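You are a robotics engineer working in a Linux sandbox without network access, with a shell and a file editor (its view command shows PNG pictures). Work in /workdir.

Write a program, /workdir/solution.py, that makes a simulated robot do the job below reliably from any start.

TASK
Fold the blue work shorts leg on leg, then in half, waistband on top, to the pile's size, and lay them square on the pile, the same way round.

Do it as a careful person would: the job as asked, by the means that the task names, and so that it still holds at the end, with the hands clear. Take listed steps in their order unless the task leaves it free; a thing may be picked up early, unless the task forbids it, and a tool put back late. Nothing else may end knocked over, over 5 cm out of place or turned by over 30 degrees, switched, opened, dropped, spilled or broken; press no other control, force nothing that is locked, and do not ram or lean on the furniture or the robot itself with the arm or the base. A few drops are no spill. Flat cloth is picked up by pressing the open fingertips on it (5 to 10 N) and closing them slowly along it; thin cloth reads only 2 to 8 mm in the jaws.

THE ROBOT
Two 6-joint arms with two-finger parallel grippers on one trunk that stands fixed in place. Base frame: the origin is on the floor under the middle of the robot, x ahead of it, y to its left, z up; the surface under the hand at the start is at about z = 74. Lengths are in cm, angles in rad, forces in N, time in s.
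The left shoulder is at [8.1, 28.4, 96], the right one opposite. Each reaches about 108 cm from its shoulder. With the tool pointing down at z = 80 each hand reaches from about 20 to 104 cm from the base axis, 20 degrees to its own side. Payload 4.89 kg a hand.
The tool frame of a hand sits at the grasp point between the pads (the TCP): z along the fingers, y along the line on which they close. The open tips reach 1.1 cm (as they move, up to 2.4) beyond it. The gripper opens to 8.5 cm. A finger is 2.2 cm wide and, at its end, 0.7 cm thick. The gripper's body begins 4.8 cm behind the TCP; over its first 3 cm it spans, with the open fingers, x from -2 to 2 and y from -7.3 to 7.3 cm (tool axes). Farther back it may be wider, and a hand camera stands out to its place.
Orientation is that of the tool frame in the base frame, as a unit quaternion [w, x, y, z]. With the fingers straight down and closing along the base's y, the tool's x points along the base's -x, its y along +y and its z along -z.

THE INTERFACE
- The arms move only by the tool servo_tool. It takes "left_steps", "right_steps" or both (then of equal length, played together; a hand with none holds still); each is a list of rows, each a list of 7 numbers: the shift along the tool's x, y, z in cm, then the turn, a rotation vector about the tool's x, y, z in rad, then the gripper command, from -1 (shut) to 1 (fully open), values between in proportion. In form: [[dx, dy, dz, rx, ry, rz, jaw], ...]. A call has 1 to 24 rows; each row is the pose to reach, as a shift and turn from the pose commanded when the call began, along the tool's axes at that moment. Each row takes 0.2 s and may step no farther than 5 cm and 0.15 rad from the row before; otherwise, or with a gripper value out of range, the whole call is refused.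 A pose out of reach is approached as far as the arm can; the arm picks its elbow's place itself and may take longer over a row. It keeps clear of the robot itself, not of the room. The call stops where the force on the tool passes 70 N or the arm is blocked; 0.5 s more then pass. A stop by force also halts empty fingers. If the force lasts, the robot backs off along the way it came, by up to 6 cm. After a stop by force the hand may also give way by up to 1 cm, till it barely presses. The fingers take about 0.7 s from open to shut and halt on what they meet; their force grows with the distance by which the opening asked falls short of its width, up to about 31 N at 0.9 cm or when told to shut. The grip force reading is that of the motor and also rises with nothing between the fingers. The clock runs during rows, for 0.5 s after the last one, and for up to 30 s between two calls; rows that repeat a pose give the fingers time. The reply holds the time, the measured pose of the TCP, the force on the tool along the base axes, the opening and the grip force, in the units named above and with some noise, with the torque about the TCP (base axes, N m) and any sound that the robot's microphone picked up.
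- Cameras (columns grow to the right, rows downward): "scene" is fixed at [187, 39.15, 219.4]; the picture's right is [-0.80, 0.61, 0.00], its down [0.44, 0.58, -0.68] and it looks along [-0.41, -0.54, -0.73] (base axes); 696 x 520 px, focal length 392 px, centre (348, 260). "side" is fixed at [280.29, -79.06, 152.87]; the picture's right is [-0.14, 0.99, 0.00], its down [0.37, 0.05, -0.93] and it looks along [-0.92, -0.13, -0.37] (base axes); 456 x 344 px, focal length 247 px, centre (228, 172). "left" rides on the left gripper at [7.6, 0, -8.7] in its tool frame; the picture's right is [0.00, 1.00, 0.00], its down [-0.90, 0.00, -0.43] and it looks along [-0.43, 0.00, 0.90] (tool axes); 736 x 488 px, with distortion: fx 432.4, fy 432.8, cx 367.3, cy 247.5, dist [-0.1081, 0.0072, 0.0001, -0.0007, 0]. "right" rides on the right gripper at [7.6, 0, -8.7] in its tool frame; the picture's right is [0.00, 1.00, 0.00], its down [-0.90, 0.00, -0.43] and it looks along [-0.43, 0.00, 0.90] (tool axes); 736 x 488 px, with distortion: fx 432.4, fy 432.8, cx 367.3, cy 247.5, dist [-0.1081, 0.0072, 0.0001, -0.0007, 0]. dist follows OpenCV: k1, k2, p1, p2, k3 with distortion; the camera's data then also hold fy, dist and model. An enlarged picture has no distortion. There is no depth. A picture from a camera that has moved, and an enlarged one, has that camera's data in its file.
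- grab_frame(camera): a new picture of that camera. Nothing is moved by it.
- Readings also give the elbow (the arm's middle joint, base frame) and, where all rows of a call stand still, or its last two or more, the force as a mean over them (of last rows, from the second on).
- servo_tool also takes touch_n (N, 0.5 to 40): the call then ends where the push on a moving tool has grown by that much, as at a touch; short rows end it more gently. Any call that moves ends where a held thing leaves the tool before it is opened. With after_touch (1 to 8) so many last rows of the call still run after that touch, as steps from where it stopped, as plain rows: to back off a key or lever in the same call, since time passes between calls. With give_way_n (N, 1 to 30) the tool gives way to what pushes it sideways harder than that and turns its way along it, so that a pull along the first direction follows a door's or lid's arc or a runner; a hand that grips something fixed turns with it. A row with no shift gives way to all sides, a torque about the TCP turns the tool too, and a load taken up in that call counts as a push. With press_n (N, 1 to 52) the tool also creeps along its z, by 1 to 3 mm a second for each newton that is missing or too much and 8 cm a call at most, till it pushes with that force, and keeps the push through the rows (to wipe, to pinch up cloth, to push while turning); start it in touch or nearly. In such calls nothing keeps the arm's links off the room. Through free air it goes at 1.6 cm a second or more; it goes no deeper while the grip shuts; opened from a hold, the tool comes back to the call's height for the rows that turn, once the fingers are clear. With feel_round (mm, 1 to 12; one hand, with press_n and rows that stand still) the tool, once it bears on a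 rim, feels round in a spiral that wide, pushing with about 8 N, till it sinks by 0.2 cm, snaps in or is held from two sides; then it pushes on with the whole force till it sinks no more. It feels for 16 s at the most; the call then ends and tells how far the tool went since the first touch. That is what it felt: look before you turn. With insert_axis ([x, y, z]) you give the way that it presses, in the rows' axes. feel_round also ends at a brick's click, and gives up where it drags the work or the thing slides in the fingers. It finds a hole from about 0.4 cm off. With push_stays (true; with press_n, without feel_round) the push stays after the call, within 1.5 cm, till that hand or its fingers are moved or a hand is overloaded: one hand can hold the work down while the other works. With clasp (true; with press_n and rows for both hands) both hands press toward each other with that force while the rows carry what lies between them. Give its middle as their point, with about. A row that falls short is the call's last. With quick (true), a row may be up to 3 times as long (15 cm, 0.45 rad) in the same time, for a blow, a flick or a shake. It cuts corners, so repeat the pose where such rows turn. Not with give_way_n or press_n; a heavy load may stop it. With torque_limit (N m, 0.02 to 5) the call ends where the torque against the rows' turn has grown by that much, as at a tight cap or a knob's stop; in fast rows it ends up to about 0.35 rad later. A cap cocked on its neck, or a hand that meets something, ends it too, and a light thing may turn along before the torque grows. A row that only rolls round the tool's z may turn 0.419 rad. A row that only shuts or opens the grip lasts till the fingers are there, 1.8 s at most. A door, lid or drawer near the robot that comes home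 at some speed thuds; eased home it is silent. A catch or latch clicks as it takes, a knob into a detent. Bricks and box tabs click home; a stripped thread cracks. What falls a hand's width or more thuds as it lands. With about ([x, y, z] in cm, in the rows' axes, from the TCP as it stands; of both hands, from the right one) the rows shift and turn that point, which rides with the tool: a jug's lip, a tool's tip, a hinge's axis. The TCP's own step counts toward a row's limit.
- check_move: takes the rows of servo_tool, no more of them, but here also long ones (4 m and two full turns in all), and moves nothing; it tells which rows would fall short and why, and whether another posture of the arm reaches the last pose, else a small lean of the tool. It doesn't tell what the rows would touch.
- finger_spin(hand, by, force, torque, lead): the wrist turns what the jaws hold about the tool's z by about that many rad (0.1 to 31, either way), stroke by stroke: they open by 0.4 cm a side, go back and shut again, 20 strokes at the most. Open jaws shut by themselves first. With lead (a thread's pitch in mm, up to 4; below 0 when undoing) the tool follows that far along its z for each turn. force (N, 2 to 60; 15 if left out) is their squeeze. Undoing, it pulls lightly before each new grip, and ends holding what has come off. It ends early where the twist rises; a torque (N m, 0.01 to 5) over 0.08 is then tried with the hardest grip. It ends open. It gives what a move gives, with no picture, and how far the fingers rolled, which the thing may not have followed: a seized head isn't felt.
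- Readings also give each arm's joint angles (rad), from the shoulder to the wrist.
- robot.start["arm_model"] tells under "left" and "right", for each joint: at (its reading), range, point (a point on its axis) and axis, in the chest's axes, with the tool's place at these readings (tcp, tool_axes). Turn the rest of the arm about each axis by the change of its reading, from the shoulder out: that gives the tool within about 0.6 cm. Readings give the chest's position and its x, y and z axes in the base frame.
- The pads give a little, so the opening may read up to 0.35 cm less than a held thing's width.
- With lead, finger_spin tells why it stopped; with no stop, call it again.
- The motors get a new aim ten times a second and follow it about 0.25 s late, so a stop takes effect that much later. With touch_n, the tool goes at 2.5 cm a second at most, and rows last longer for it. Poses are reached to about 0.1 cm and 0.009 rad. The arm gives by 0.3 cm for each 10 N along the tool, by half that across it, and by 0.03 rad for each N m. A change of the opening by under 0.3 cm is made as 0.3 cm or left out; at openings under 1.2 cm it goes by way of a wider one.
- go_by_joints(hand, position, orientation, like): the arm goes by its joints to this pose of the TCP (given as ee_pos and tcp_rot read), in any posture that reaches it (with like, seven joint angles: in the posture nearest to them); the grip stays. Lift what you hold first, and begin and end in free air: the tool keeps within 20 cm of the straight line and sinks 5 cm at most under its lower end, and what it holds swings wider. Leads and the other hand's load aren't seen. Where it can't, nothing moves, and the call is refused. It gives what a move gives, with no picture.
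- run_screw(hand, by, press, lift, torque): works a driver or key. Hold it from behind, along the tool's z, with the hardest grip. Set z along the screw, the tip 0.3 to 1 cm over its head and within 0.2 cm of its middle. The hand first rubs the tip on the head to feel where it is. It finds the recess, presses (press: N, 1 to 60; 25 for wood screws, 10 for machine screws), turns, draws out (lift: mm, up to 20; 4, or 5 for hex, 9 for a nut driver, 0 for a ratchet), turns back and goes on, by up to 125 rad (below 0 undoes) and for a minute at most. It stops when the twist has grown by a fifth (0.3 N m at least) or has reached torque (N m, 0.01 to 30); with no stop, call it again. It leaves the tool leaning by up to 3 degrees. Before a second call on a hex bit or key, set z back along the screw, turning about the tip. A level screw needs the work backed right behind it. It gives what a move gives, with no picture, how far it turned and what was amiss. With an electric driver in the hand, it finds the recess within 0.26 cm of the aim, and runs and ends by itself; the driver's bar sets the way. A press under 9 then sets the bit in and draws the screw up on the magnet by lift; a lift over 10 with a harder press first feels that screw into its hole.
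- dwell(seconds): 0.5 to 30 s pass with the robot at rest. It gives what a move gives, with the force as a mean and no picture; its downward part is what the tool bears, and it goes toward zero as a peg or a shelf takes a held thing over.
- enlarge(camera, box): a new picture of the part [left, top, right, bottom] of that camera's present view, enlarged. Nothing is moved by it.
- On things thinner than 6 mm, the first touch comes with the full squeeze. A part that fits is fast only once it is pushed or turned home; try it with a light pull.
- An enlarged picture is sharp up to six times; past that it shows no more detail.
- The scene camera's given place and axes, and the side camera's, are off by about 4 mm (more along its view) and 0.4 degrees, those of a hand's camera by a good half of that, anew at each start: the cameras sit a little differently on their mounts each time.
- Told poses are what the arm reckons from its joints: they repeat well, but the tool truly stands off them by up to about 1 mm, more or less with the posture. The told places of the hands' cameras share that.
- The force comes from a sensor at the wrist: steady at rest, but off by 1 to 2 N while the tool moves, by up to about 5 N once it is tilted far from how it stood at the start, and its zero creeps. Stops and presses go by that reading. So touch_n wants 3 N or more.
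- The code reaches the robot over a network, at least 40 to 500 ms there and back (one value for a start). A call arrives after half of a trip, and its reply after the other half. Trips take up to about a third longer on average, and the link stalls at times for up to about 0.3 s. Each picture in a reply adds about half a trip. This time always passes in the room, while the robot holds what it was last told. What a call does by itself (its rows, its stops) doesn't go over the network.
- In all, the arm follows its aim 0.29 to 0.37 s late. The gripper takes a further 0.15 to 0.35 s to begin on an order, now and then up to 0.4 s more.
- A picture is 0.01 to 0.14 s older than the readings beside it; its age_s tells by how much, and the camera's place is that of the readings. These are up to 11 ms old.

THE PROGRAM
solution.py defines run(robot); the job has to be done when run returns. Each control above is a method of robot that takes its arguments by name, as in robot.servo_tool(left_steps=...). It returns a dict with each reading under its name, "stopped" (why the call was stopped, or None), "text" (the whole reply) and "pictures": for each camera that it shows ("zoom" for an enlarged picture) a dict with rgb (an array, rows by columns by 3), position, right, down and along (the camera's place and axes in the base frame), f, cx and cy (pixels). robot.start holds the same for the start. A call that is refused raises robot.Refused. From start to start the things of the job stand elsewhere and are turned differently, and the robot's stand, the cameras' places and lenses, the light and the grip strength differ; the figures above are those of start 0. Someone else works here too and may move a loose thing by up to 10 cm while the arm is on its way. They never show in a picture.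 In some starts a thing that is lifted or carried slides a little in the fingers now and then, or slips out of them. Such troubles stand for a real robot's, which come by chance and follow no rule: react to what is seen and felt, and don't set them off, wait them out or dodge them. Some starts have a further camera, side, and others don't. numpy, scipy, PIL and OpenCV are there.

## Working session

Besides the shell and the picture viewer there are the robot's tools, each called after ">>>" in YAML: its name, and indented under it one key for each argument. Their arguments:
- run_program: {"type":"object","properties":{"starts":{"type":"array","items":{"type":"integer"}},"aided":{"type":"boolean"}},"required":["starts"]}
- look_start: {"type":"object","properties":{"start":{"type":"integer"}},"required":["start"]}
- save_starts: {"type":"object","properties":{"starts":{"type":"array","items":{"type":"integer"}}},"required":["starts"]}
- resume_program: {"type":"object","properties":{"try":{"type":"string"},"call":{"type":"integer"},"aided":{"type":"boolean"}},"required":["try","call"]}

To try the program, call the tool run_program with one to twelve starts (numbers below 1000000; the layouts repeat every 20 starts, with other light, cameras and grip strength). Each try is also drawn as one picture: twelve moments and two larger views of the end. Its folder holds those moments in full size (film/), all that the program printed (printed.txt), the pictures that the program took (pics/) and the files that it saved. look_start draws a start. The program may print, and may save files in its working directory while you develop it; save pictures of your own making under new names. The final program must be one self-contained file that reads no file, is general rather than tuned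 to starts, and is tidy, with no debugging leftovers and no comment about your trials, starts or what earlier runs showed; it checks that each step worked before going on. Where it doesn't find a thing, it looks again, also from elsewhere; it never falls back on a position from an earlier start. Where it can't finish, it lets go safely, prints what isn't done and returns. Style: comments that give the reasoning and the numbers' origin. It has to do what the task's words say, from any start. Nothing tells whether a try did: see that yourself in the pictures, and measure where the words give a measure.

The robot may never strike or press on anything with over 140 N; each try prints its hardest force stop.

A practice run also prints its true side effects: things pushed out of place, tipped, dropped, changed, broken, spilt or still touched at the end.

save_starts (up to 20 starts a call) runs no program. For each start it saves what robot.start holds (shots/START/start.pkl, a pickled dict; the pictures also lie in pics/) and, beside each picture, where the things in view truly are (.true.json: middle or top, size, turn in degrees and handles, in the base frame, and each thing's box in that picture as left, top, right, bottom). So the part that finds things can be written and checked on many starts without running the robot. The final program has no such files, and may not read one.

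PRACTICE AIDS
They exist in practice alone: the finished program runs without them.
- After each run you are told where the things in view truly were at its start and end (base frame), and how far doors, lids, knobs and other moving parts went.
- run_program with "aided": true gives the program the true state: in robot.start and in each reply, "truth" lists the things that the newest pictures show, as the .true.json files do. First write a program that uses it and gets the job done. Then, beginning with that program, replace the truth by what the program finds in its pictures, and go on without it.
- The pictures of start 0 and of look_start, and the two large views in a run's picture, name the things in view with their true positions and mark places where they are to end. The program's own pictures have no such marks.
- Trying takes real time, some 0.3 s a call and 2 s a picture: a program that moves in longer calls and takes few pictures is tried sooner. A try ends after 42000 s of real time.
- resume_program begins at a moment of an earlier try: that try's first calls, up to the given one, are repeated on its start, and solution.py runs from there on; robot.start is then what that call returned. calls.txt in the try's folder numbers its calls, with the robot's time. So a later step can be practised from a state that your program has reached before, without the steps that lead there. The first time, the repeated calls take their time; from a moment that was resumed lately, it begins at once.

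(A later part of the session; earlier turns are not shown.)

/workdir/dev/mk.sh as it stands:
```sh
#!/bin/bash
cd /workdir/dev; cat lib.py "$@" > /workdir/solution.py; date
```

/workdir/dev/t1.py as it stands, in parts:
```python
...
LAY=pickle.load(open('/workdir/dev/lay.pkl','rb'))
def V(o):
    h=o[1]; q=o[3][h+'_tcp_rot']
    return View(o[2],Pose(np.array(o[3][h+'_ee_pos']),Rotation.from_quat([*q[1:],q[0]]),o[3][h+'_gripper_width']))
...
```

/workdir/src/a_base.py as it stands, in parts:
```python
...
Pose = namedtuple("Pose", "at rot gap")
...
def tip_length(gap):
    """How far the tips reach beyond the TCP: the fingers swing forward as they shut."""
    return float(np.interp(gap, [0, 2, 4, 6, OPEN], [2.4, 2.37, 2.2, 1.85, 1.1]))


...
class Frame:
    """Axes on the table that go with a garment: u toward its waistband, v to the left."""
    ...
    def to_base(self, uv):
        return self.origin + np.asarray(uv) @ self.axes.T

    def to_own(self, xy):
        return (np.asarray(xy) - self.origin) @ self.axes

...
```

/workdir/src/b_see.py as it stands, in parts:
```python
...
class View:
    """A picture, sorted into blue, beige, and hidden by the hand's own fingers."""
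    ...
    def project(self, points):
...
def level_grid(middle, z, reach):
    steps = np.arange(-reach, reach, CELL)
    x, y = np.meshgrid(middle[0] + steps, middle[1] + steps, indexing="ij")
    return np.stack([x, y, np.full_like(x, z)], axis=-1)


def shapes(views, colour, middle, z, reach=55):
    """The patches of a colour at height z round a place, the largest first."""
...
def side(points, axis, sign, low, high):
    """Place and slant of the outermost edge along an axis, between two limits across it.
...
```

View /workdir/dev/a.png

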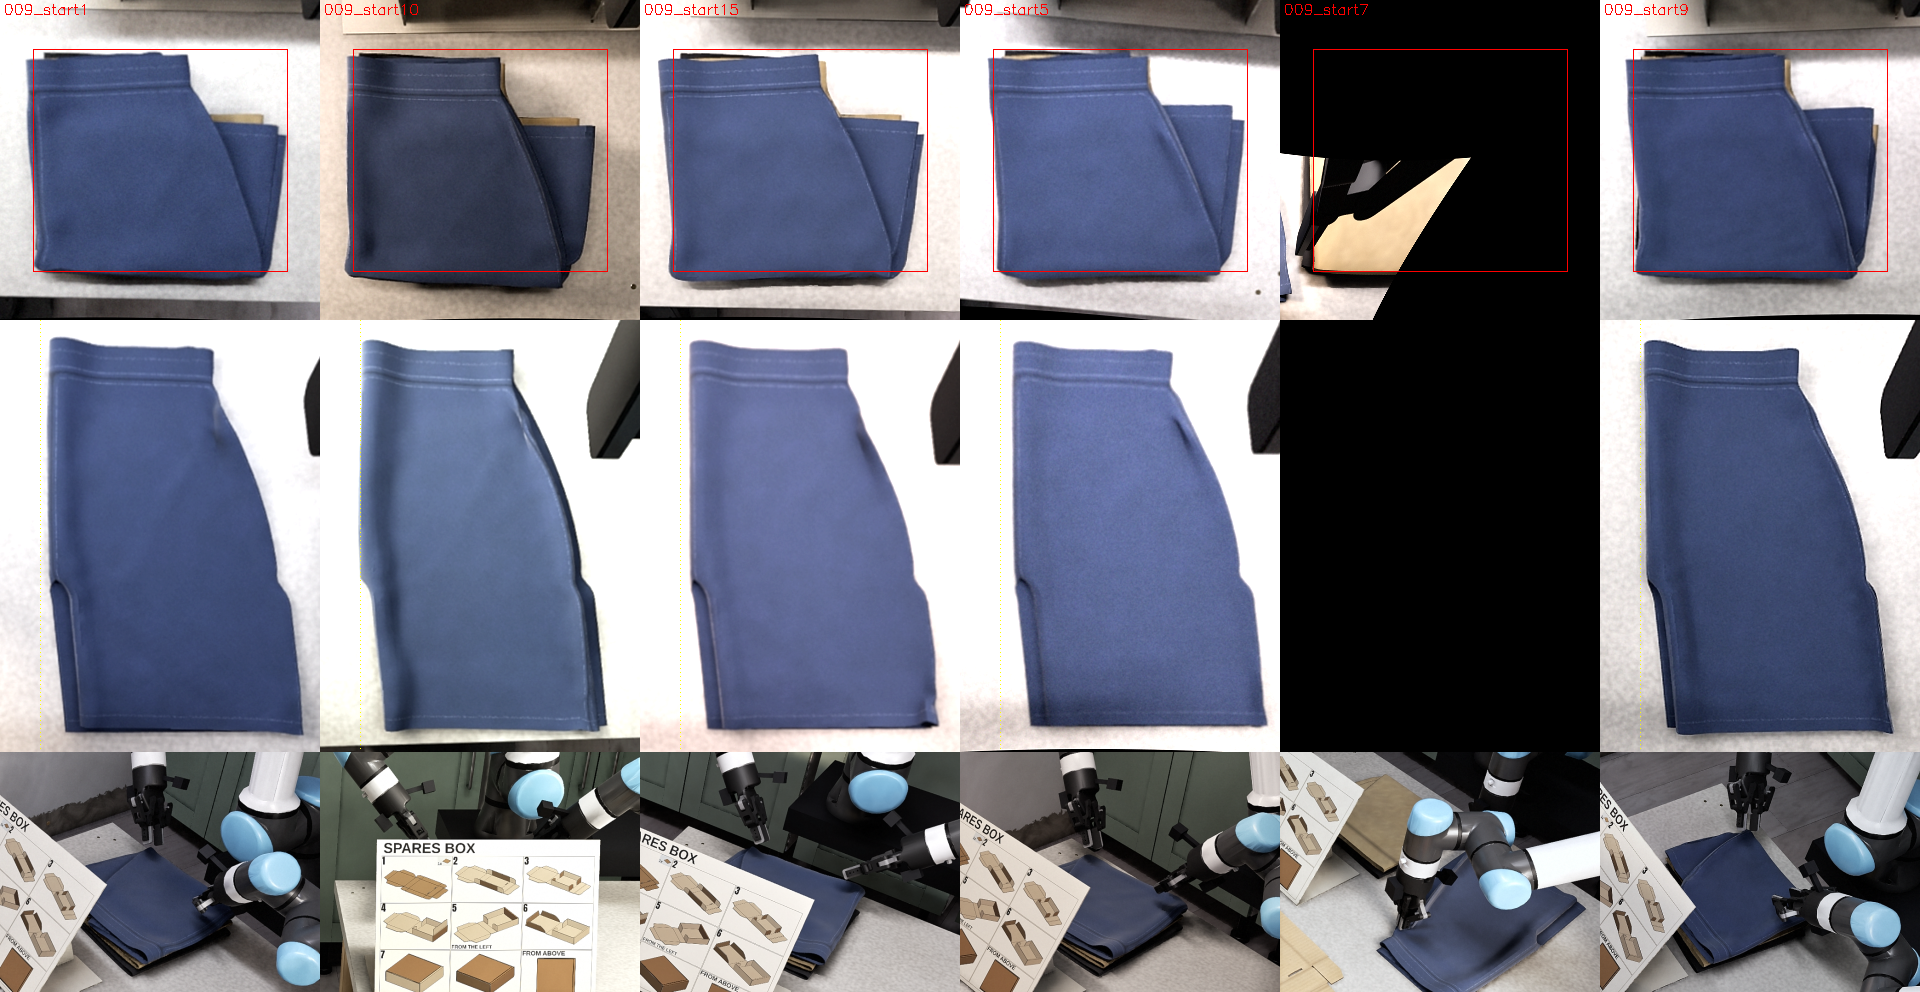

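```bash
cd /workdir; cat > dev/t3.py <<'E'
exec(open('/workdir/dev/t1.py').read().split("if __name__")[0])
import json
def pose(o):
    h=o[1]; q=o[3][h+'_tcp_rot']
    return Pose(np.array(o[3][h+'_ee_pos']),Rotation.from_quat([*q[1:],q[0]]),o[3][h+'_gripper_width'])
def offset(v,p,show=None):
    ys=np.arange(-8,8.001,.02); zs=np.arange(tip_length(p.gap)+.6,-2.5,-.02)
    Y,Z=np.meshgrid(ys,zs); g=p.at+p.rot.apply(np.stack([np.full(Y.size,1.1),Y.ravel(),Z.ravel()],1))
    im=cv2.remap(v.camera['rgb'],*v.project(g.reshape(*Y.shape,3)),1)
    dark=np.float32(cv2.GaussianBlur(im,(0,0),2).max(2)<55)
    sc=[(dark*np.roll(dark[:,::-1],k,1)).sum() for k in range(-80,81)]
    if show is not None: show.append(cv2.resize(np.vstack([im[...,::-1],np.dstack([dark*255]*3).astype('u1')]),None,fx=.5,fy=.5))
    return (np.argmax(sc)-80)*.01, max(sc)/dark.sum()
ims=[];R=[]
for d in sorted(glob.glob('/workdir/runs/007_start*')):
    out,st=pickle.load(open(d+'/survey.pkl','rb')); T=LAY[int(d[-2:])%20]; F=Frame(*T[:3]); vs=[V(o) for o in out[:5]]
    o=[offset(v,pose(x),ims if i<2 else None) for i,(v,x) in enumerate(zip(vs,out))]
    far=[side(F.to_own(shapes([vs[0]],'blue',F.to_base([22,0]),74.5)[0].rim),1,1,2,14)[0],side(F.to_own(shapes([vs[1]],'blue',F.to_base([22,0]),74.5)[0].rim),1,-1,2,14)[0]]
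    near=[side(F.to_own(shapes([v],'blue',F.to_base([u,25]),74.5,14)[0].rim),1,1,u-1.5,u+1.5)[0] for v,u in zip(vs[3:],(39,3.5))]
    print(d[-2:],' '.join(f'{a:5.2f}({b:.2f})' for a,b in o),np.round(far,2),np.round(near,2)); R.append([o[0][0],o[1][0],*far,*near])
R=np.array(R)
for k in range(4): print('std',R[:,2+k].std().round(2),'after',(R[:,2+k]-R[:,k%2]).std().round(2))
cv2.imwrite('/workdir/dev/a.png',np.vstack([np.hstack([x[:200] for x in ims[i:i+4]]) for i in range(0,16,4)]))
def load(f):
    p={k:(np.array(v) if isinstance(v,list) else v) for k,v in json.load(open(f[:-4]+'.json')).items()}
    p['rgb']=cv2.imread(f)[...,::-1].copy(); return p
for d in sorted(glob.glob('/workdir/runs/009*')):
    T=LAY[int(d.split('start')[1])%20]; fs=sorted(glob.glob(d+'/pics/*_right.png')); ps=[load(f) for f in fs]
    for a,b in zip(ps,ps[1:]):
        if abs(a['position'][1]-b['position'][1]-14)<.3 and abs(a['position'][0]-b['position'][0])<.3:
            vs=[View(a),View(b)]; res=[]; zs=np.arange(73,86,.2)
            for z in zs:
                g=level_grid(np.array(T[3:5])+[-1,2],z,10); P=[]
                for v in vs:
                    im=cv2.remap(cv2.GaussianBlur(v.camera['rgb'].mean(2).astype('f4'),(0,0),1),*v.project(g),1); P.append((im-cv2.GaussianBlur(im,(0,0),6)).ravel())
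                res.append(np.corrcoef(*P)[0,1])
            print(d[-7:],zs[np.argmax(res)].round(1),np.round(max(res),2),end='; ')
E
python3 dev/t3.py
```

```text
20 -0.04(0.79)  0.12(0.89)  0.06(0.99) -0.08(0.95)  0.06(0.96) [ 30.82 -30.96] [22.43 31.34]
23 -0.15(0.91)  0.09(0.89)  0.10(0.99) -0.13(0.98)  0.08(0.97) [ 31.11 -30.91] [22.54 31.5 ]
25 -0.22(0.89)  0.01(0.82)  0.00(0.99) -0.22(0.97)  0.00(0.98) [ 30.68 -31.22] [22.28 31.47]
26  0.07(0.92)  0.07(0.87) -0.03(0.94)  0.06(0.92)  0.04(0.97) [ 30.6  -31.26] [22.62 31.42]
29 -0.01(0.84) -0.17(0.81) -0.25(0.86)  0.00(0.92) -0.17(0.92) [ 30.87 -31.27] [22.59 31.12]
30 -0.16(0.89) -0.16(0.76) -0.16(0.77) -0.12(0.97) -0.13(0.86) [ 30.62 -31.41] [22.34 31.2 ]
32  0.01(0.94)  0.20(0.88)  0.22(0.93)  0.02(0.95)  0.18(0.97) [ 31.06 -31.1 ] [22.61 31.67]
34 -0.11(0.96)  0.09(0.88)  0.13(0.99) -0.13(0.98)  0.10(0.94) [ 30.52 -30.56] [22.48 31.53]
35 -0.16(0.82)  0.07(0.81)  0.09(0.99) -0.24(0.93)  0.04(0.95) [ 30.73 -30.76] [22.67 31.33]
36 -0.15(0.93)  0.13(0.78)  0.18(0.93) -0.17(0.98)  0.13(0.98) [ 30.58 -30.84] [22.52 31.52]
37  0.08(0.94) -0.27(0.92) -0.27(0.83)  0.06(0.97) -0.28(0.93) [ 30.87 -31.48] [22.67 31.2 ]
38  0.04(0.91) -0.18(0.85) -0.21(0.97) -0.01(0.99) -0.21(0.96) [ 30.97 -31.37] [22.66 31.17]
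std 0.19 after 0.18
std 0.28 after 0.2
std 0.12 after 0.09
std 0.16 after 0.08
_start1 75.8 0.94; _start1 75.8 0.94; start10 76.4 0.96; start10 76.4 0.96; start15 76.2 0.96; start15 76.4 0.96; _start5 76.4 0.95; _start5 76.4 0.93; _start7 75.8 0.94; _start9 76.6 0.93; _start9 76.8 0.93; 
```

View /workdir/dev/a.png

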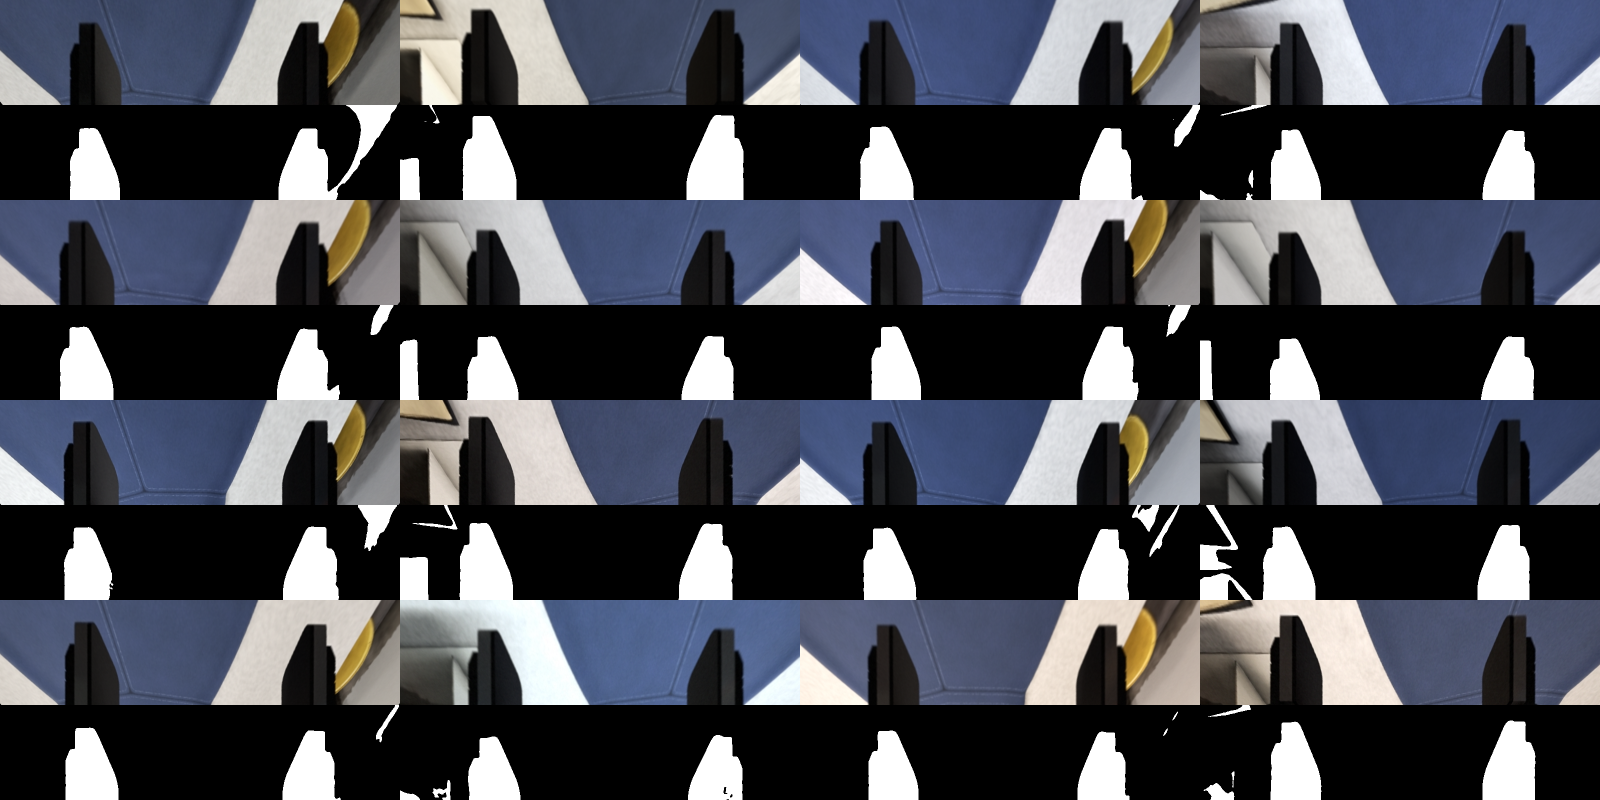

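```bash
cd /workdir && wc -l src/* && cat src/mk.sh && cat src/a_base.py
```

```text
   88 src/a_base.py
  206 src/b_see.py
  168 src/c_move.py
  392 src/d_job.py
    3 src/mk.sh
    6 src/v.py
   53 src/z_dev.py
  916 total
#!/bin/sh
# mk.sh [extra files]: builds solution.py from the parts
cd /workdir/src; cat a_base.py b_see.py c_move.py d_job.py "$@" > ../solution.py
"""Fold the blue work shorts and lay them on the pile.

1. Look at the pile and at the shorts with the hand cameras.
2. Pinch the left edge with both hands and lay the left half on the right half.
3. Pinch the packet at two points of the second fold line, one pile length from the
   waistband, and lift it: it folds in half under its own weight.
4. Set the hanging ends down at the pile's far side and trail the fold toward the
   robot, which leaves the legs underneath and the waistband on top.

Lengths are in cm, angles in degrees unless rad is said, forces in N.
"""
import itertools
from collections import namedtuple

import cv2
import numpy as np
from scipy.optimize import least_squares
from scipy.spatial import cKDTree
from scipy.spatial.transform import Rotation, Slerp

HANDS = ("left", "right")
TABLE = 74.0        # height of the table top, from the robot's description
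CLOTH = 0.5         # two layers of canvas, as they lie
OPEN = 8.5          # widest opening of the jaws
SHUT = 0.0

# Position of the TCP, orientation of the tool, opening of the jaws.
Pose = namedtuple("Pose", "at rot gap")


class Unfinished(Exception):
    """The job can't go on; the text says why."""


# ---------------------------------------------------------------- geometry

def turn(axis, degrees):
    return Rotation.from_euler(axis, degrees, degrees=True)


def attitude(yaw=0.0, lean=0.0):
    """Fingers down, closing along y at yaw 0, leaning about the line they close on.

    Such a lean keeps both tips level. A positive one raises the hand camera."""
    return turn("z", yaw) * turn("y", lean + 180)


def tip_length(gap):
    """How far the tips reach beyond the TCP: the fingers swing forward as they shut."""
    return float(np.interp(gap, [0, 2, 4, 6, OPEN], [2.4, 2.37, 2.2, 1.85, 1.1]))


def touching(point, rot, gap):
    """The pose in which the lowest part of the 2.2 cm wide tips is at the point."""
    corner = -1.1 * np.clip(rot.apply([1, 0, 0])[2] / 0.15, -1, 1)
    return Pose(point - rot.apply([corner, 0, tip_length(gap)]), rot, gap)


def shifted(pose, shift, gap=None):
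    return Pose(pose.at + shift, pose.rot, pose.gap if gap is None else gap)


def between(a, b, shares):
    """Poses on the straight way from a to b; the jaws take b's opening at once."""
    blend = Slerp([0, 1], Rotation.concatenate([a.rot, b.rot]))
    return [Pose(a.at + (b.at - a.at) * s, blend(s), b.gap) for s in shares]


class Frame:
    """Axes on the table that go with a garment: u toward its waistband, v to the left."""

    def __init__(self, x, y, yaw=0.0):
        self.origin, self.yaw, self.rot = np.array([x, y], float), yaw, turn("z", yaw)
        self.axes = self.rot.as_matrix()[:2, :2]

    def to_base(self, uv):
        return self.origin + np.asarray(uv) @ self.axes.T

    def to_own(self, xy):
        return (np.asarray(xy) - self.origin) @ self.axes

    def point(self, u, v, z):
        return np.append(self.to_base([u, v]), z)

    def moved(self, u, v, yaw=0.0):
        return Frame(*self.to_base([u, v]), self.yaw + yaw)
```

```bash
cd /workdir && cat src/b_see.py
```

```text
# ---------------------------------------------------------------- seeing

CELL = 0.2          # grid of the plan views; a pixel covers about 0.12 cm of the table
# The tint log(blue / green) hardly changes with the light. It is 0 on the white table,
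# about +0.35 on the shorts and -0.2 on the pile; the limits lie half way.
BLUE, BEIGE = 0.17, -0.1

# Cells that a thing covers, and those of its outline that were seen (base frame).
Shape = namedtuple("Shape", "area cells rim seen")


class View:
    """A picture, sorted into blue, beige, and hidden by the hand's own fingers."""

    def __init__(self, picture, hand_pose=None):
        self.camera = picture
        rgb = cv2.GaussianBlur(picture["rgb"].astype(np.float32), (0, 0), 1.0) + 8
        tint = np.log(rgb[..., 2] / rgb[..., 1])
        # Most of what is bright is the white table, which gives the camera's colour cast.
        bright = rgb.min(axis=2) >= np.percentile(rgb.min(axis=2), 90)
        tint -= np.clip(np.median(tint[bright]), -0.08, 0.08)
        # In deep shade white card has the pile's tint too, so beige has to be light as well.
        light = rgb[..., 0] > 0.45 * np.median(rgb[bright][:, 0])
        self.colour = {"blue": np.float32(tint > BLUE), "beige": np.float32(light & (tint < BEIGE))}
        self.clear = np.ones(tint.shape, np.float32)
        if hand_pose is not None:
            self.hide_fingers(hand_pose)
        # Nothing can be said of the pile where the shorts cover it.
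        self.sight = {"blue": self.clear, "beige": self.clear * (tint <= BLUE)}

    def hide_fingers(self, pose):
        """Blank the hull of each finger and its links, from the gripper's measures."""
        half, tip = pose.gap / 2, tip_length(pose.gap) + 0.2
        # Cuts across a finger from tip to body: half width, inner and outer face, tool z.
        cuts = [(1.3, half - 0.2, half + 1.1, tip), (1.6, half - 0.2, half + 2.0, tip - 3.5),
                (2.2, min(half - 0.2, 2.5), 7.5, -4.8)]
        for sign, stretch in itertools.product((-1, 1), (cuts[:2], cuts[1:])):
            corners = [[face * x, sign * y, z] for x, inner, outer, z in stretch
                       for y in (inner, outer) for face in (-1, 1)]
            pixels = np.stack(self.project(pose.at + pose.rot.apply(corners)), axis=1)
            cv2.fillConvexPoly(self.clear, cv2.convexHull(np.int32(pixels)), 0)

    def project(self, points):
        cam = self.camera
        rays = points - cam["position"]
        depth = np.maximum(rays @ cam["along"], 0.1)
        x, y = rays @ cam["right"] / depth, rays @ cam["down"] / depth
        k1, k2 = cam["dist"][:2] if "dist" in cam else (0, 0)
        r2 = np.minimum(x * x + y * y, 2.0)     # the picture's corners lie at 1.4
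        bend = 1 + k1 * r2 + k2 * r2 * r2
        return (np.float32(x * bend * cam["f"] + cam["cx"]),
                np.float32(y * bend * cam.get("fy", cam["f"]) + cam["cy"]))

    def plan(self, colour, points):
        """For each point of a grid: does it show that colour, and is it in sight?"""
        pixels = self.project(points)
        sight = cv2.remap(self.sight[colour], *pixels, cv2.INTER_LINEAR) > 0.99
        return cv2.remap(self.colour[colour], *pixels, cv2.INTER_LINEAR) * sight, sight


def level_grid(middle, z, reach):
    steps = np.arange(-reach, reach, CELL)
    x, y = np.meshgrid(middle[0] + steps, middle[1] + steps, indexing="ij")
    return np.stack([x, y, np.full_like(x, z)], axis=-1)


def shapes(views, colour, middle, z, reach=55):
    """The patches of a colour at height z round a place, the largest first."""
    grid = level_grid(middle, z, reach)
    votes, sight = np.sum([view.plan(colour, grid) for view in views], axis=0)
    small, wide = np.ones((3, 3), np.uint8), np.ones((7, 7), np.uint8)
    covered = cv2.morphologyEx(np.uint8(votes > sight / 2), cv2.MORPH_OPEN, small)
    sure = cv2.erode(np.uint8(sight > 0), wide, borderValue=0) > 0
    found = []
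    for contour in cv2.findContours(covered, cv2.RETR_EXTERNAL, cv2.CHAIN_APPROX_NONE)[0]:
        if cv2.contourArea(contour) * CELL ** 2 < 20:       # specks and small packets
            continue
        patch = cv2.drawContours(np.zeros_like(covered), [contour], 0, 1, cv2.FILLED)
        # The cells on both sides of the outline, so that their mean lies on it.
        rim = cv2.morphologyEx(patch, cv2.MORPH_GRADIENT, small) > 0
        found.append(Shape(patch.sum() * CELL ** 2, grid[patch > 0][:, :2],
                           grid[rim & sure][:, :2], (rim & sure).sum() / rim.sum()))
    return sorted(found, key=lambda shape: -shape.area)


def misfit(outline, frame, rim):
    """How far each seen point lies from an outline that is given in the frame's axes."""
    return cKDTree(outline).query(frame.to_own(rim))[0]


def minimise(gaps, count):
    """The small changes (cm, degrees) that make the gaps least, heedless of outliers."""
    def slopes(p):      # over a whole cell, since finer steps only see the grid
        return np.transpose([(gaps(p + d) - gaps(p - d)) / (2 * CELL) for d in np.eye(count) * CELL])

    return least_squares(gaps, np.zeros(count), slopes, loss="soft_l1", f_scale=0.3).x


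def match(outline, frame, rim):
    """The frame that lays an outline best on the seen points, up to 12 cm from the given one."""
    tree, some = cKDTree(outline), rim[::4]

    def gaps(trial):
        return tree.query(trial.to_own(some))[0]

    steps = np.arange(-12, 12.1, 1.5)
    rough = min((frame.moved(u, v) for u in steps for v in steps),
                key=lambda trial: np.minimum(gaps(trial), 3).mean())
    return rough.moved(*minimise(lambda p: gaps(rough.moved(*p)), 3))


def side(points, axis, sign, low, high):
    """Place and slant of the outermost edge along an axis, between two limits across it.

    Gives the place at the middle of that stretch, and the edge's turn about z."""
    middle, marks = (low + high) / 2, []
    points = points[sign * (points[:, axis] - points[:, axis].mean()) > -3]     # not the far side
    for at in np.arange(low, high + 0.01, 0.5):
        strip = sign * points[np.abs(points[:, 1 - axis] - at) < 0.25, axis]
        if len(strip):
            marks.append((at - middle, sign * strip[strip > strip.max() - 0.6].mean()))
    if len(marks) < max(3, (high - low) * 0.8):     # less than 40 % of it is in sight
        return np.nan, np.nan
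    across, place = np.array(marks).T
    fit = least_squares(lambda p: p[0] + p[1] * across - place, [np.median(place), 0],
                        loss="cauchy", f_scale=0.2)
    return fit.x[0], np.degrees(np.arctan(fit.x[1])) * (1 if axis else -1)


class Shorts:
    """The open shorts: a frame at the middle of the hem, their outline and measures."""

    def __init__(self, shape):
        frame = self.mirror_axis(shape)
        rim = frame.to_own(shape.rim)
        self.half_width = (np.percentile(rim[:, 1], 99) - np.percentile(rim[:, 1], 1)) / 2
        halves = np.column_stack([rim[:, 0], np.abs(rim[:, 1])])
        # Clear of the gap between the legs, and of the hips, which narrow to 60 %.
        hem = side(halves, 0, -1, 0.2 * self.half_width, 0.9 * self.half_width)[0]
        top = side(halves, 0, 1, 0, 0.5 * self.half_width)[0]
        self.length = top - hem
        self.frame = frame.moved(np.nan_to_num(hem), 0)
        self.outline = self.frame.to_own(shape.rim)
        self.skew = np.percentile(misfit(self.outline * [1, -1], self.frame, shape.rim), 75)

    @staticmethod
    def mirror_axis(shape):
        """The line about which the outline is its own mirror image, toward the waistband."""
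        middle = shape.cells.mean(axis=0)
        tree, some = cKDTree(shape.rim), shape.rim[::5]

        def gaps(v, yaw):
            frame = Frame(*middle, yaw).moved(0, v)
            return tree.query(frame.to_base(frame.to_own(some) * [1, -1]))[0]

        rough = min(range(-90, 90, 3), key=lambda yaw: gaps(0, yaw).mean())
        v, more = minimise(lambda p: gaps(p[0], rough + p[1]), 2)
        frame = Frame(*middle, rough + more).moved(0, v)
        # On that line the cloth lies toward the waistband, since the legs part.
        cells = frame.to_own(shape.cells)
        ahead = cells[np.abs(cells[:, 1]) < 1, 0].mean() > 0
        return frame if ahead else frame.moved(0, 0, 180)

    def edge(self, u):
        """Half the width at u from the hem."""
        return side(self.outline, 1, 1, u - 1.5, u + 1.5)[0]


class Pile:
    """The top garment of the pile: a frame at its near left corner, and its measures."""

    def __init__(self, shape, level):
        # The outline is that of its rounded edges, a little under its top.
        self.level, self.top = level, level + 0.5
        self.middle = shape.cells.mean(axis=0)
        yaw = (cv2.minAreaRect(np.float32(shape.cells))[2] + 45) % 90 - 45
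        frame = Frame(*self.middle, yaw)
        for _ in range(2):
            rim = frame.to_own(shape.rim)
            (u0, v0), (u1, v1) = rim.min(axis=0), rim.max(axis=0)
            # The two folds are its straight edges; 3 cm are left out at the round corners.
            near, near_turn = side(rim, 0, -1, v0 + 5, v1 - 3)
            left, left_turn = side(rim, 1, 1, u0 + 3, u1 - 3)
            far = side(rim, 0, 1, v1 - 16, v1 - 3)[0]
            right = side(rim, 1, -1, u0 + 6, u1 - 9)[0]
            corner = frame.moved(*np.nan_to_num([near, left, (near_turn + left_turn) / 2]))
            frame = frame.moved(0, 0, corner.yaw - frame.yaw)
        self.frame, self.length, self.width = corner, far - near, left - right
        self.outline = corner.to_own(shape.rim)
        # The waistband is narrower than the legs and reaches past their hems, which leaves
        # one corner of the garment's rectangle bare. That tells the way round.
        cells = corner.to_own(shape.cells)
        self.waistband_far = not np.any(
            np.hypot(cells[:, 0] - self.length, cells[:, 1] + self.width) < 5)


def height_of(views, colour, middle):
    """The level at which two views of a patch from different places agree best."""
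    def disagreement(z):
        (a, sight_a), (b, sight_b) = (v.plan(colour, level_grid(middle, z, 25)) for v in views)
        both = sight_a & sight_b
        return np.abs(a - b)[both].sum() / max(1, (a + b)[both].sum())

    return min(np.arange(TABLE - 1, TABLE + 12, 0.2), key=disagreement)
```

```bash
cd /workdir && cat src/c_move.py
```

```text
# ---------------------------------------------------------------- moving

class Reach:
    """Joint angles and clearances of the two arms, from the robot's own arm model.

    The hands work 22 cm apart and across the robot's middle, so how each one leans
    decides whether the arms get past each other."""

    # Radii of the links, in the order of links(); with them the robot's own check
    # lets the arms come within 1.3 cm of each other and 2 cm of themselves.
    RADII = np.array([6.5, 6.5, 5.5, 6.0, 4.3, 5.0, 5.0, 4.5, 3.0, 2.5])
    ENOUGH = 2.5        # more room than this is no better

    def __init__(self, start):
        self.chest = np.array(start["chest position"]), np.array(start["chest axes"]).T
        self.model = {}
        for hand in HANDS:
            model = {key: np.array(value) for key, value in start["arm_model"][hand].items()}
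            moving = model["range"][:, 1] > model["range"][:, 0]
            for key in ("at", "range", "point", "axis"):
                model[key] = model[key][moving]
            self.model[hand] = model

    def forward(self, hand, angles):
        """TCP, tool axes, and the joints' points and axes, for rows of joint angles."""
        model, (shift, rot) = self.model[hand], self.chest
        rot = np.tile(rot, (len(angles), 1, 1))
        points, axes = [], []
        for axis, point, change in zip(model["axis"], model["point"], (angles - model["at"]).T):
            points.append(rot @ point + shift)
            axes.append(rot @ axis)
            rot = rot @ Rotation.from_rotvec(np.outer(change, axis)).as_matrix()
            shift = points[-1] - rot @ point
        return (rot @ model["tcp"] + shift, rot @ model["tool_axes"].T,
                np.stack(points, axis=1), np.stack(axes, axis=1))

    def solve(self, hand, poses):
        """Joint angles by damped least squares, and the room left to the joints' ends."""
        model, lever = self.model[hand], 30     # 1 rad of the tool weighs as 30 cm
        at, rot = np.array([p.at for p in poses]), Rotation.concatenate([p.rot for p in poses])
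        angles = np.tile(model["at"], (len(poses), 1))
        for _ in range(60):
            tcp, tool, points, axes = self.forward(hand, angles)
            error = np.hstack([at - tcp, lever * (rot * Rotation.from_matrix(tool).inv()).as_rotvec()])
            effect = np.concatenate([np.cross(axes, tcp[:, None] - points), lever * axes], axis=2)
            step = np.linalg.solve(effect @ effect.transpose(0, 2, 1) + 4 * np.eye(6),
                                   effect @ error[..., None])[..., 0]
            step *= 0.3 / np.maximum(0.3, np.abs(step).max(axis=1, keepdims=True))
            angles = np.clip(angles + step, *model["range"].T)
        # 0.1 rad from a joint's end counts like 1 cm of room.
        room = 10 * np.abs(angles[..., None] - model["range"]).min(axis=(1, 2))
        missed = np.linalg.norm(error, axis=1)
        return angles, np.where(missed > 0.1, -1 - missed, room)

    def links(self, hand, angles):
        """Points along the axis of each link: pose, link, point, xyz."""
        tcp, tool, joint, _ = self.forward(hand, angles)
        base, shoulder, elbow, wrist1, wrist2, wrist3 = joint.transpose(1, 0, 2)
        offset = shoulder - base
        flange = tcp + tool @ [0, 0, -24.2]
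        ends = [(base - [0, 0, 16], base + [0, 0, 2]), (base, shoulder),
                (shoulder, elbow + 0.95 * offset), (elbow + 0.95 * offset, elbow), (elbow, wrist1),
                (wrist1, wrist2), (wrist2 + 0.15 * (wrist2 - flange), flange)]
        ends += [(tcp + tool @ a, tcp + tool @ b) for a, b in (
            ([0, 0, -26], [0, 0, -9]), ([0, -4, -7], [0, 4, -7]), ([7.6, 0, -9.5], [5, 0, -10.5]))]
        ends = np.array(ends).transpose(2, 0, 1, 3)
        shares = np.linspace(0, 1, 10)[:, None]
        return ends[:, :, :1] * (1 - shares) + ends[:, :, 1:] * shares

    def clearance(self, links_a, part_a, links_b, part_b):
        """The least gap between some links of one arm and some of another, for each pose."""
        a, b = links_a[:, part_a, None, :, None], links_b[:, None, part_b, None, :]
        gaps = np.sqrt(((a - b) ** 2).sum(axis=-1).min(axis=(-1, -2)))
        return (gaps - self.RADII[part_a, None] - self.RADII[None, part_b]).min(axis=(1, 2))

    def choose(self, options):
        """From each hand's (cost, choice, poses), the cheapest pair that has room.

        The poses of all options run in step. Gives the choices and the room in cm."""
        links, room = {}, {}
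        for hand in HANDS:
            angles, free = self.solve(hand, [p for option in options[hand] for p in option[2]])
            parts = self.links(hand, angles)
            # The wrist and the hand against the same arm's shoulder and upper arm.
            free = np.minimum(free, self.clearance(parts, slice(6, 10), parts, slice(0, 3)) - 2)
            links[hand] = np.split(parts, len(options[hand]))
            room[hand] = [part.min() for part in np.split(free, len(options[hand]))]
        best, whole = None, slice(0, 10)
        for (i, left), (k, right) in itertools.product(*(enumerate(options[h]) for h in HANDS)):
            free, cost = min(room["left"][i], room["right"][k], self.ENOUGH), left[0] + right[0]
            if best is None or free - cost > best[0]:
                apart = self.clearance(links["left"][i], whole, links["right"][k], whole)
                free = min(free, apart.min() - 1.3)
                if best is None or free - cost > best[0]:
                    best = free - cost, {"left": left[1], "right": right[1]}, free
        return best[1:]


class Arms:
    """Moves the hands along poses in the base frame, and takes their pictures."""

    def __init__(self, robot):
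        self.robot, self.reading = robot, dict(robot.start)
        self.pose = {hand: self.measured(hand) for hand in HANDS}
        self.reach = Reach(robot.start)

    def measured(self, hand):
        w, x, y, z = self.reading[hand + "_tcp_rot"]
        return Pose(np.array(self.reading[hand + "_ee_pos"], float),
                    Rotation.from_quat([x, y, z, w]), self.reading[hand + "_gripper_width"])

    def holds(self, hand):
        """Shut jaws read 2 mm or more with cloth between them, and nothing without."""
        return self.pose[hand].gap == SHUT and self.measured(hand).gap > 0.2

    def view(self, camera):
        picture = self.robot.grab_frame(camera=camera)["pictures"][camera]
        return View(picture, self.measured(camera) if camera in HANDS else None)

    def rows(self, hand, poses):
        now = self.pose[hand]
        back = now.rot.inv()
        return [[*map(float, back.apply(p.at - now.at)), *map(float, (back * p.rot).as_rotvec()),
                 float(np.clip(2 * p.gap / OPEN - 1, -1, 1))] for p in poses]

    def play(self, ways, **manner):
        """Run one pose a row for each hand. Gives why the robot stopped early, or None."""
        for first in range(0, max(map(len, ways.values())), 24):
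            part = {hand: way[first:first + 24] for hand, way in ways.items()}
            reply = self.robot.servo_tool(
                **{hand + "_steps": self.rows(hand, way) for hand, way in part.items()}, **manner)
            self.reading.update(reply)
            for hand, way in part.items():
                # Rows count from the commanded pose. It lies where the hand is, and deeper
                # by the arm's give (about 0.025 cm a newton) when the hand presses.
                found = self.measured(hand)
                astray = (found.rot.inv() * way[-1].rot).magnitude() > 0.03 or reply["stopped"]
                self.pose[hand] = Pose(found.at - [0, 0, 0.025 * manner.get("press_n", 0)],
                                       found.rot if astray else way[-1].rot, way[-1].gap)
            if reply["stopped"]:
                return reply["stopped"]
        return None

    def through(self, stops, step=4.0):
        """Poses, row by row, that take the hands straight from stop to stop, in step."""
        ways, last = {hand: [] for hand in stops}, {hand: self.pose[hand] for hand in stops}
        for goals in zip(*stops.values()):
            goals = dict(zip(stops, goals))
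            rows = max(max(np.linalg.norm(goals[h].at - last[h].at) / step,
                           (last[h].rot.inv() * goals[h].rot).magnitude() / 0.12) for h in stops)
            shares = np.linspace(0, 1, int(rows) + 2)[1:]
            for hand in stops:
                ways[hand] += between(last[hand], goals[hand], shares)
            last = goals
        return ways

    def try_go(self, stops, step=4.0):
        """Go through free air. Gives what went wrong, or None."""
        stopped = self.play(self.through(stops, step))
        short = max(np.linalg.norm(self.pose[hand].at - way[-1].at) for hand, way in stops.items())
        return stopped or (f"a hand fell {short:.0f} cm short" if short > 1.5 else None)

    def go(self, stops, step=4.0):
        trouble = self.try_go(stops, step)
        if trouble:
            raise Unfinished(f"the arms can't make a move ({trouble})")
```

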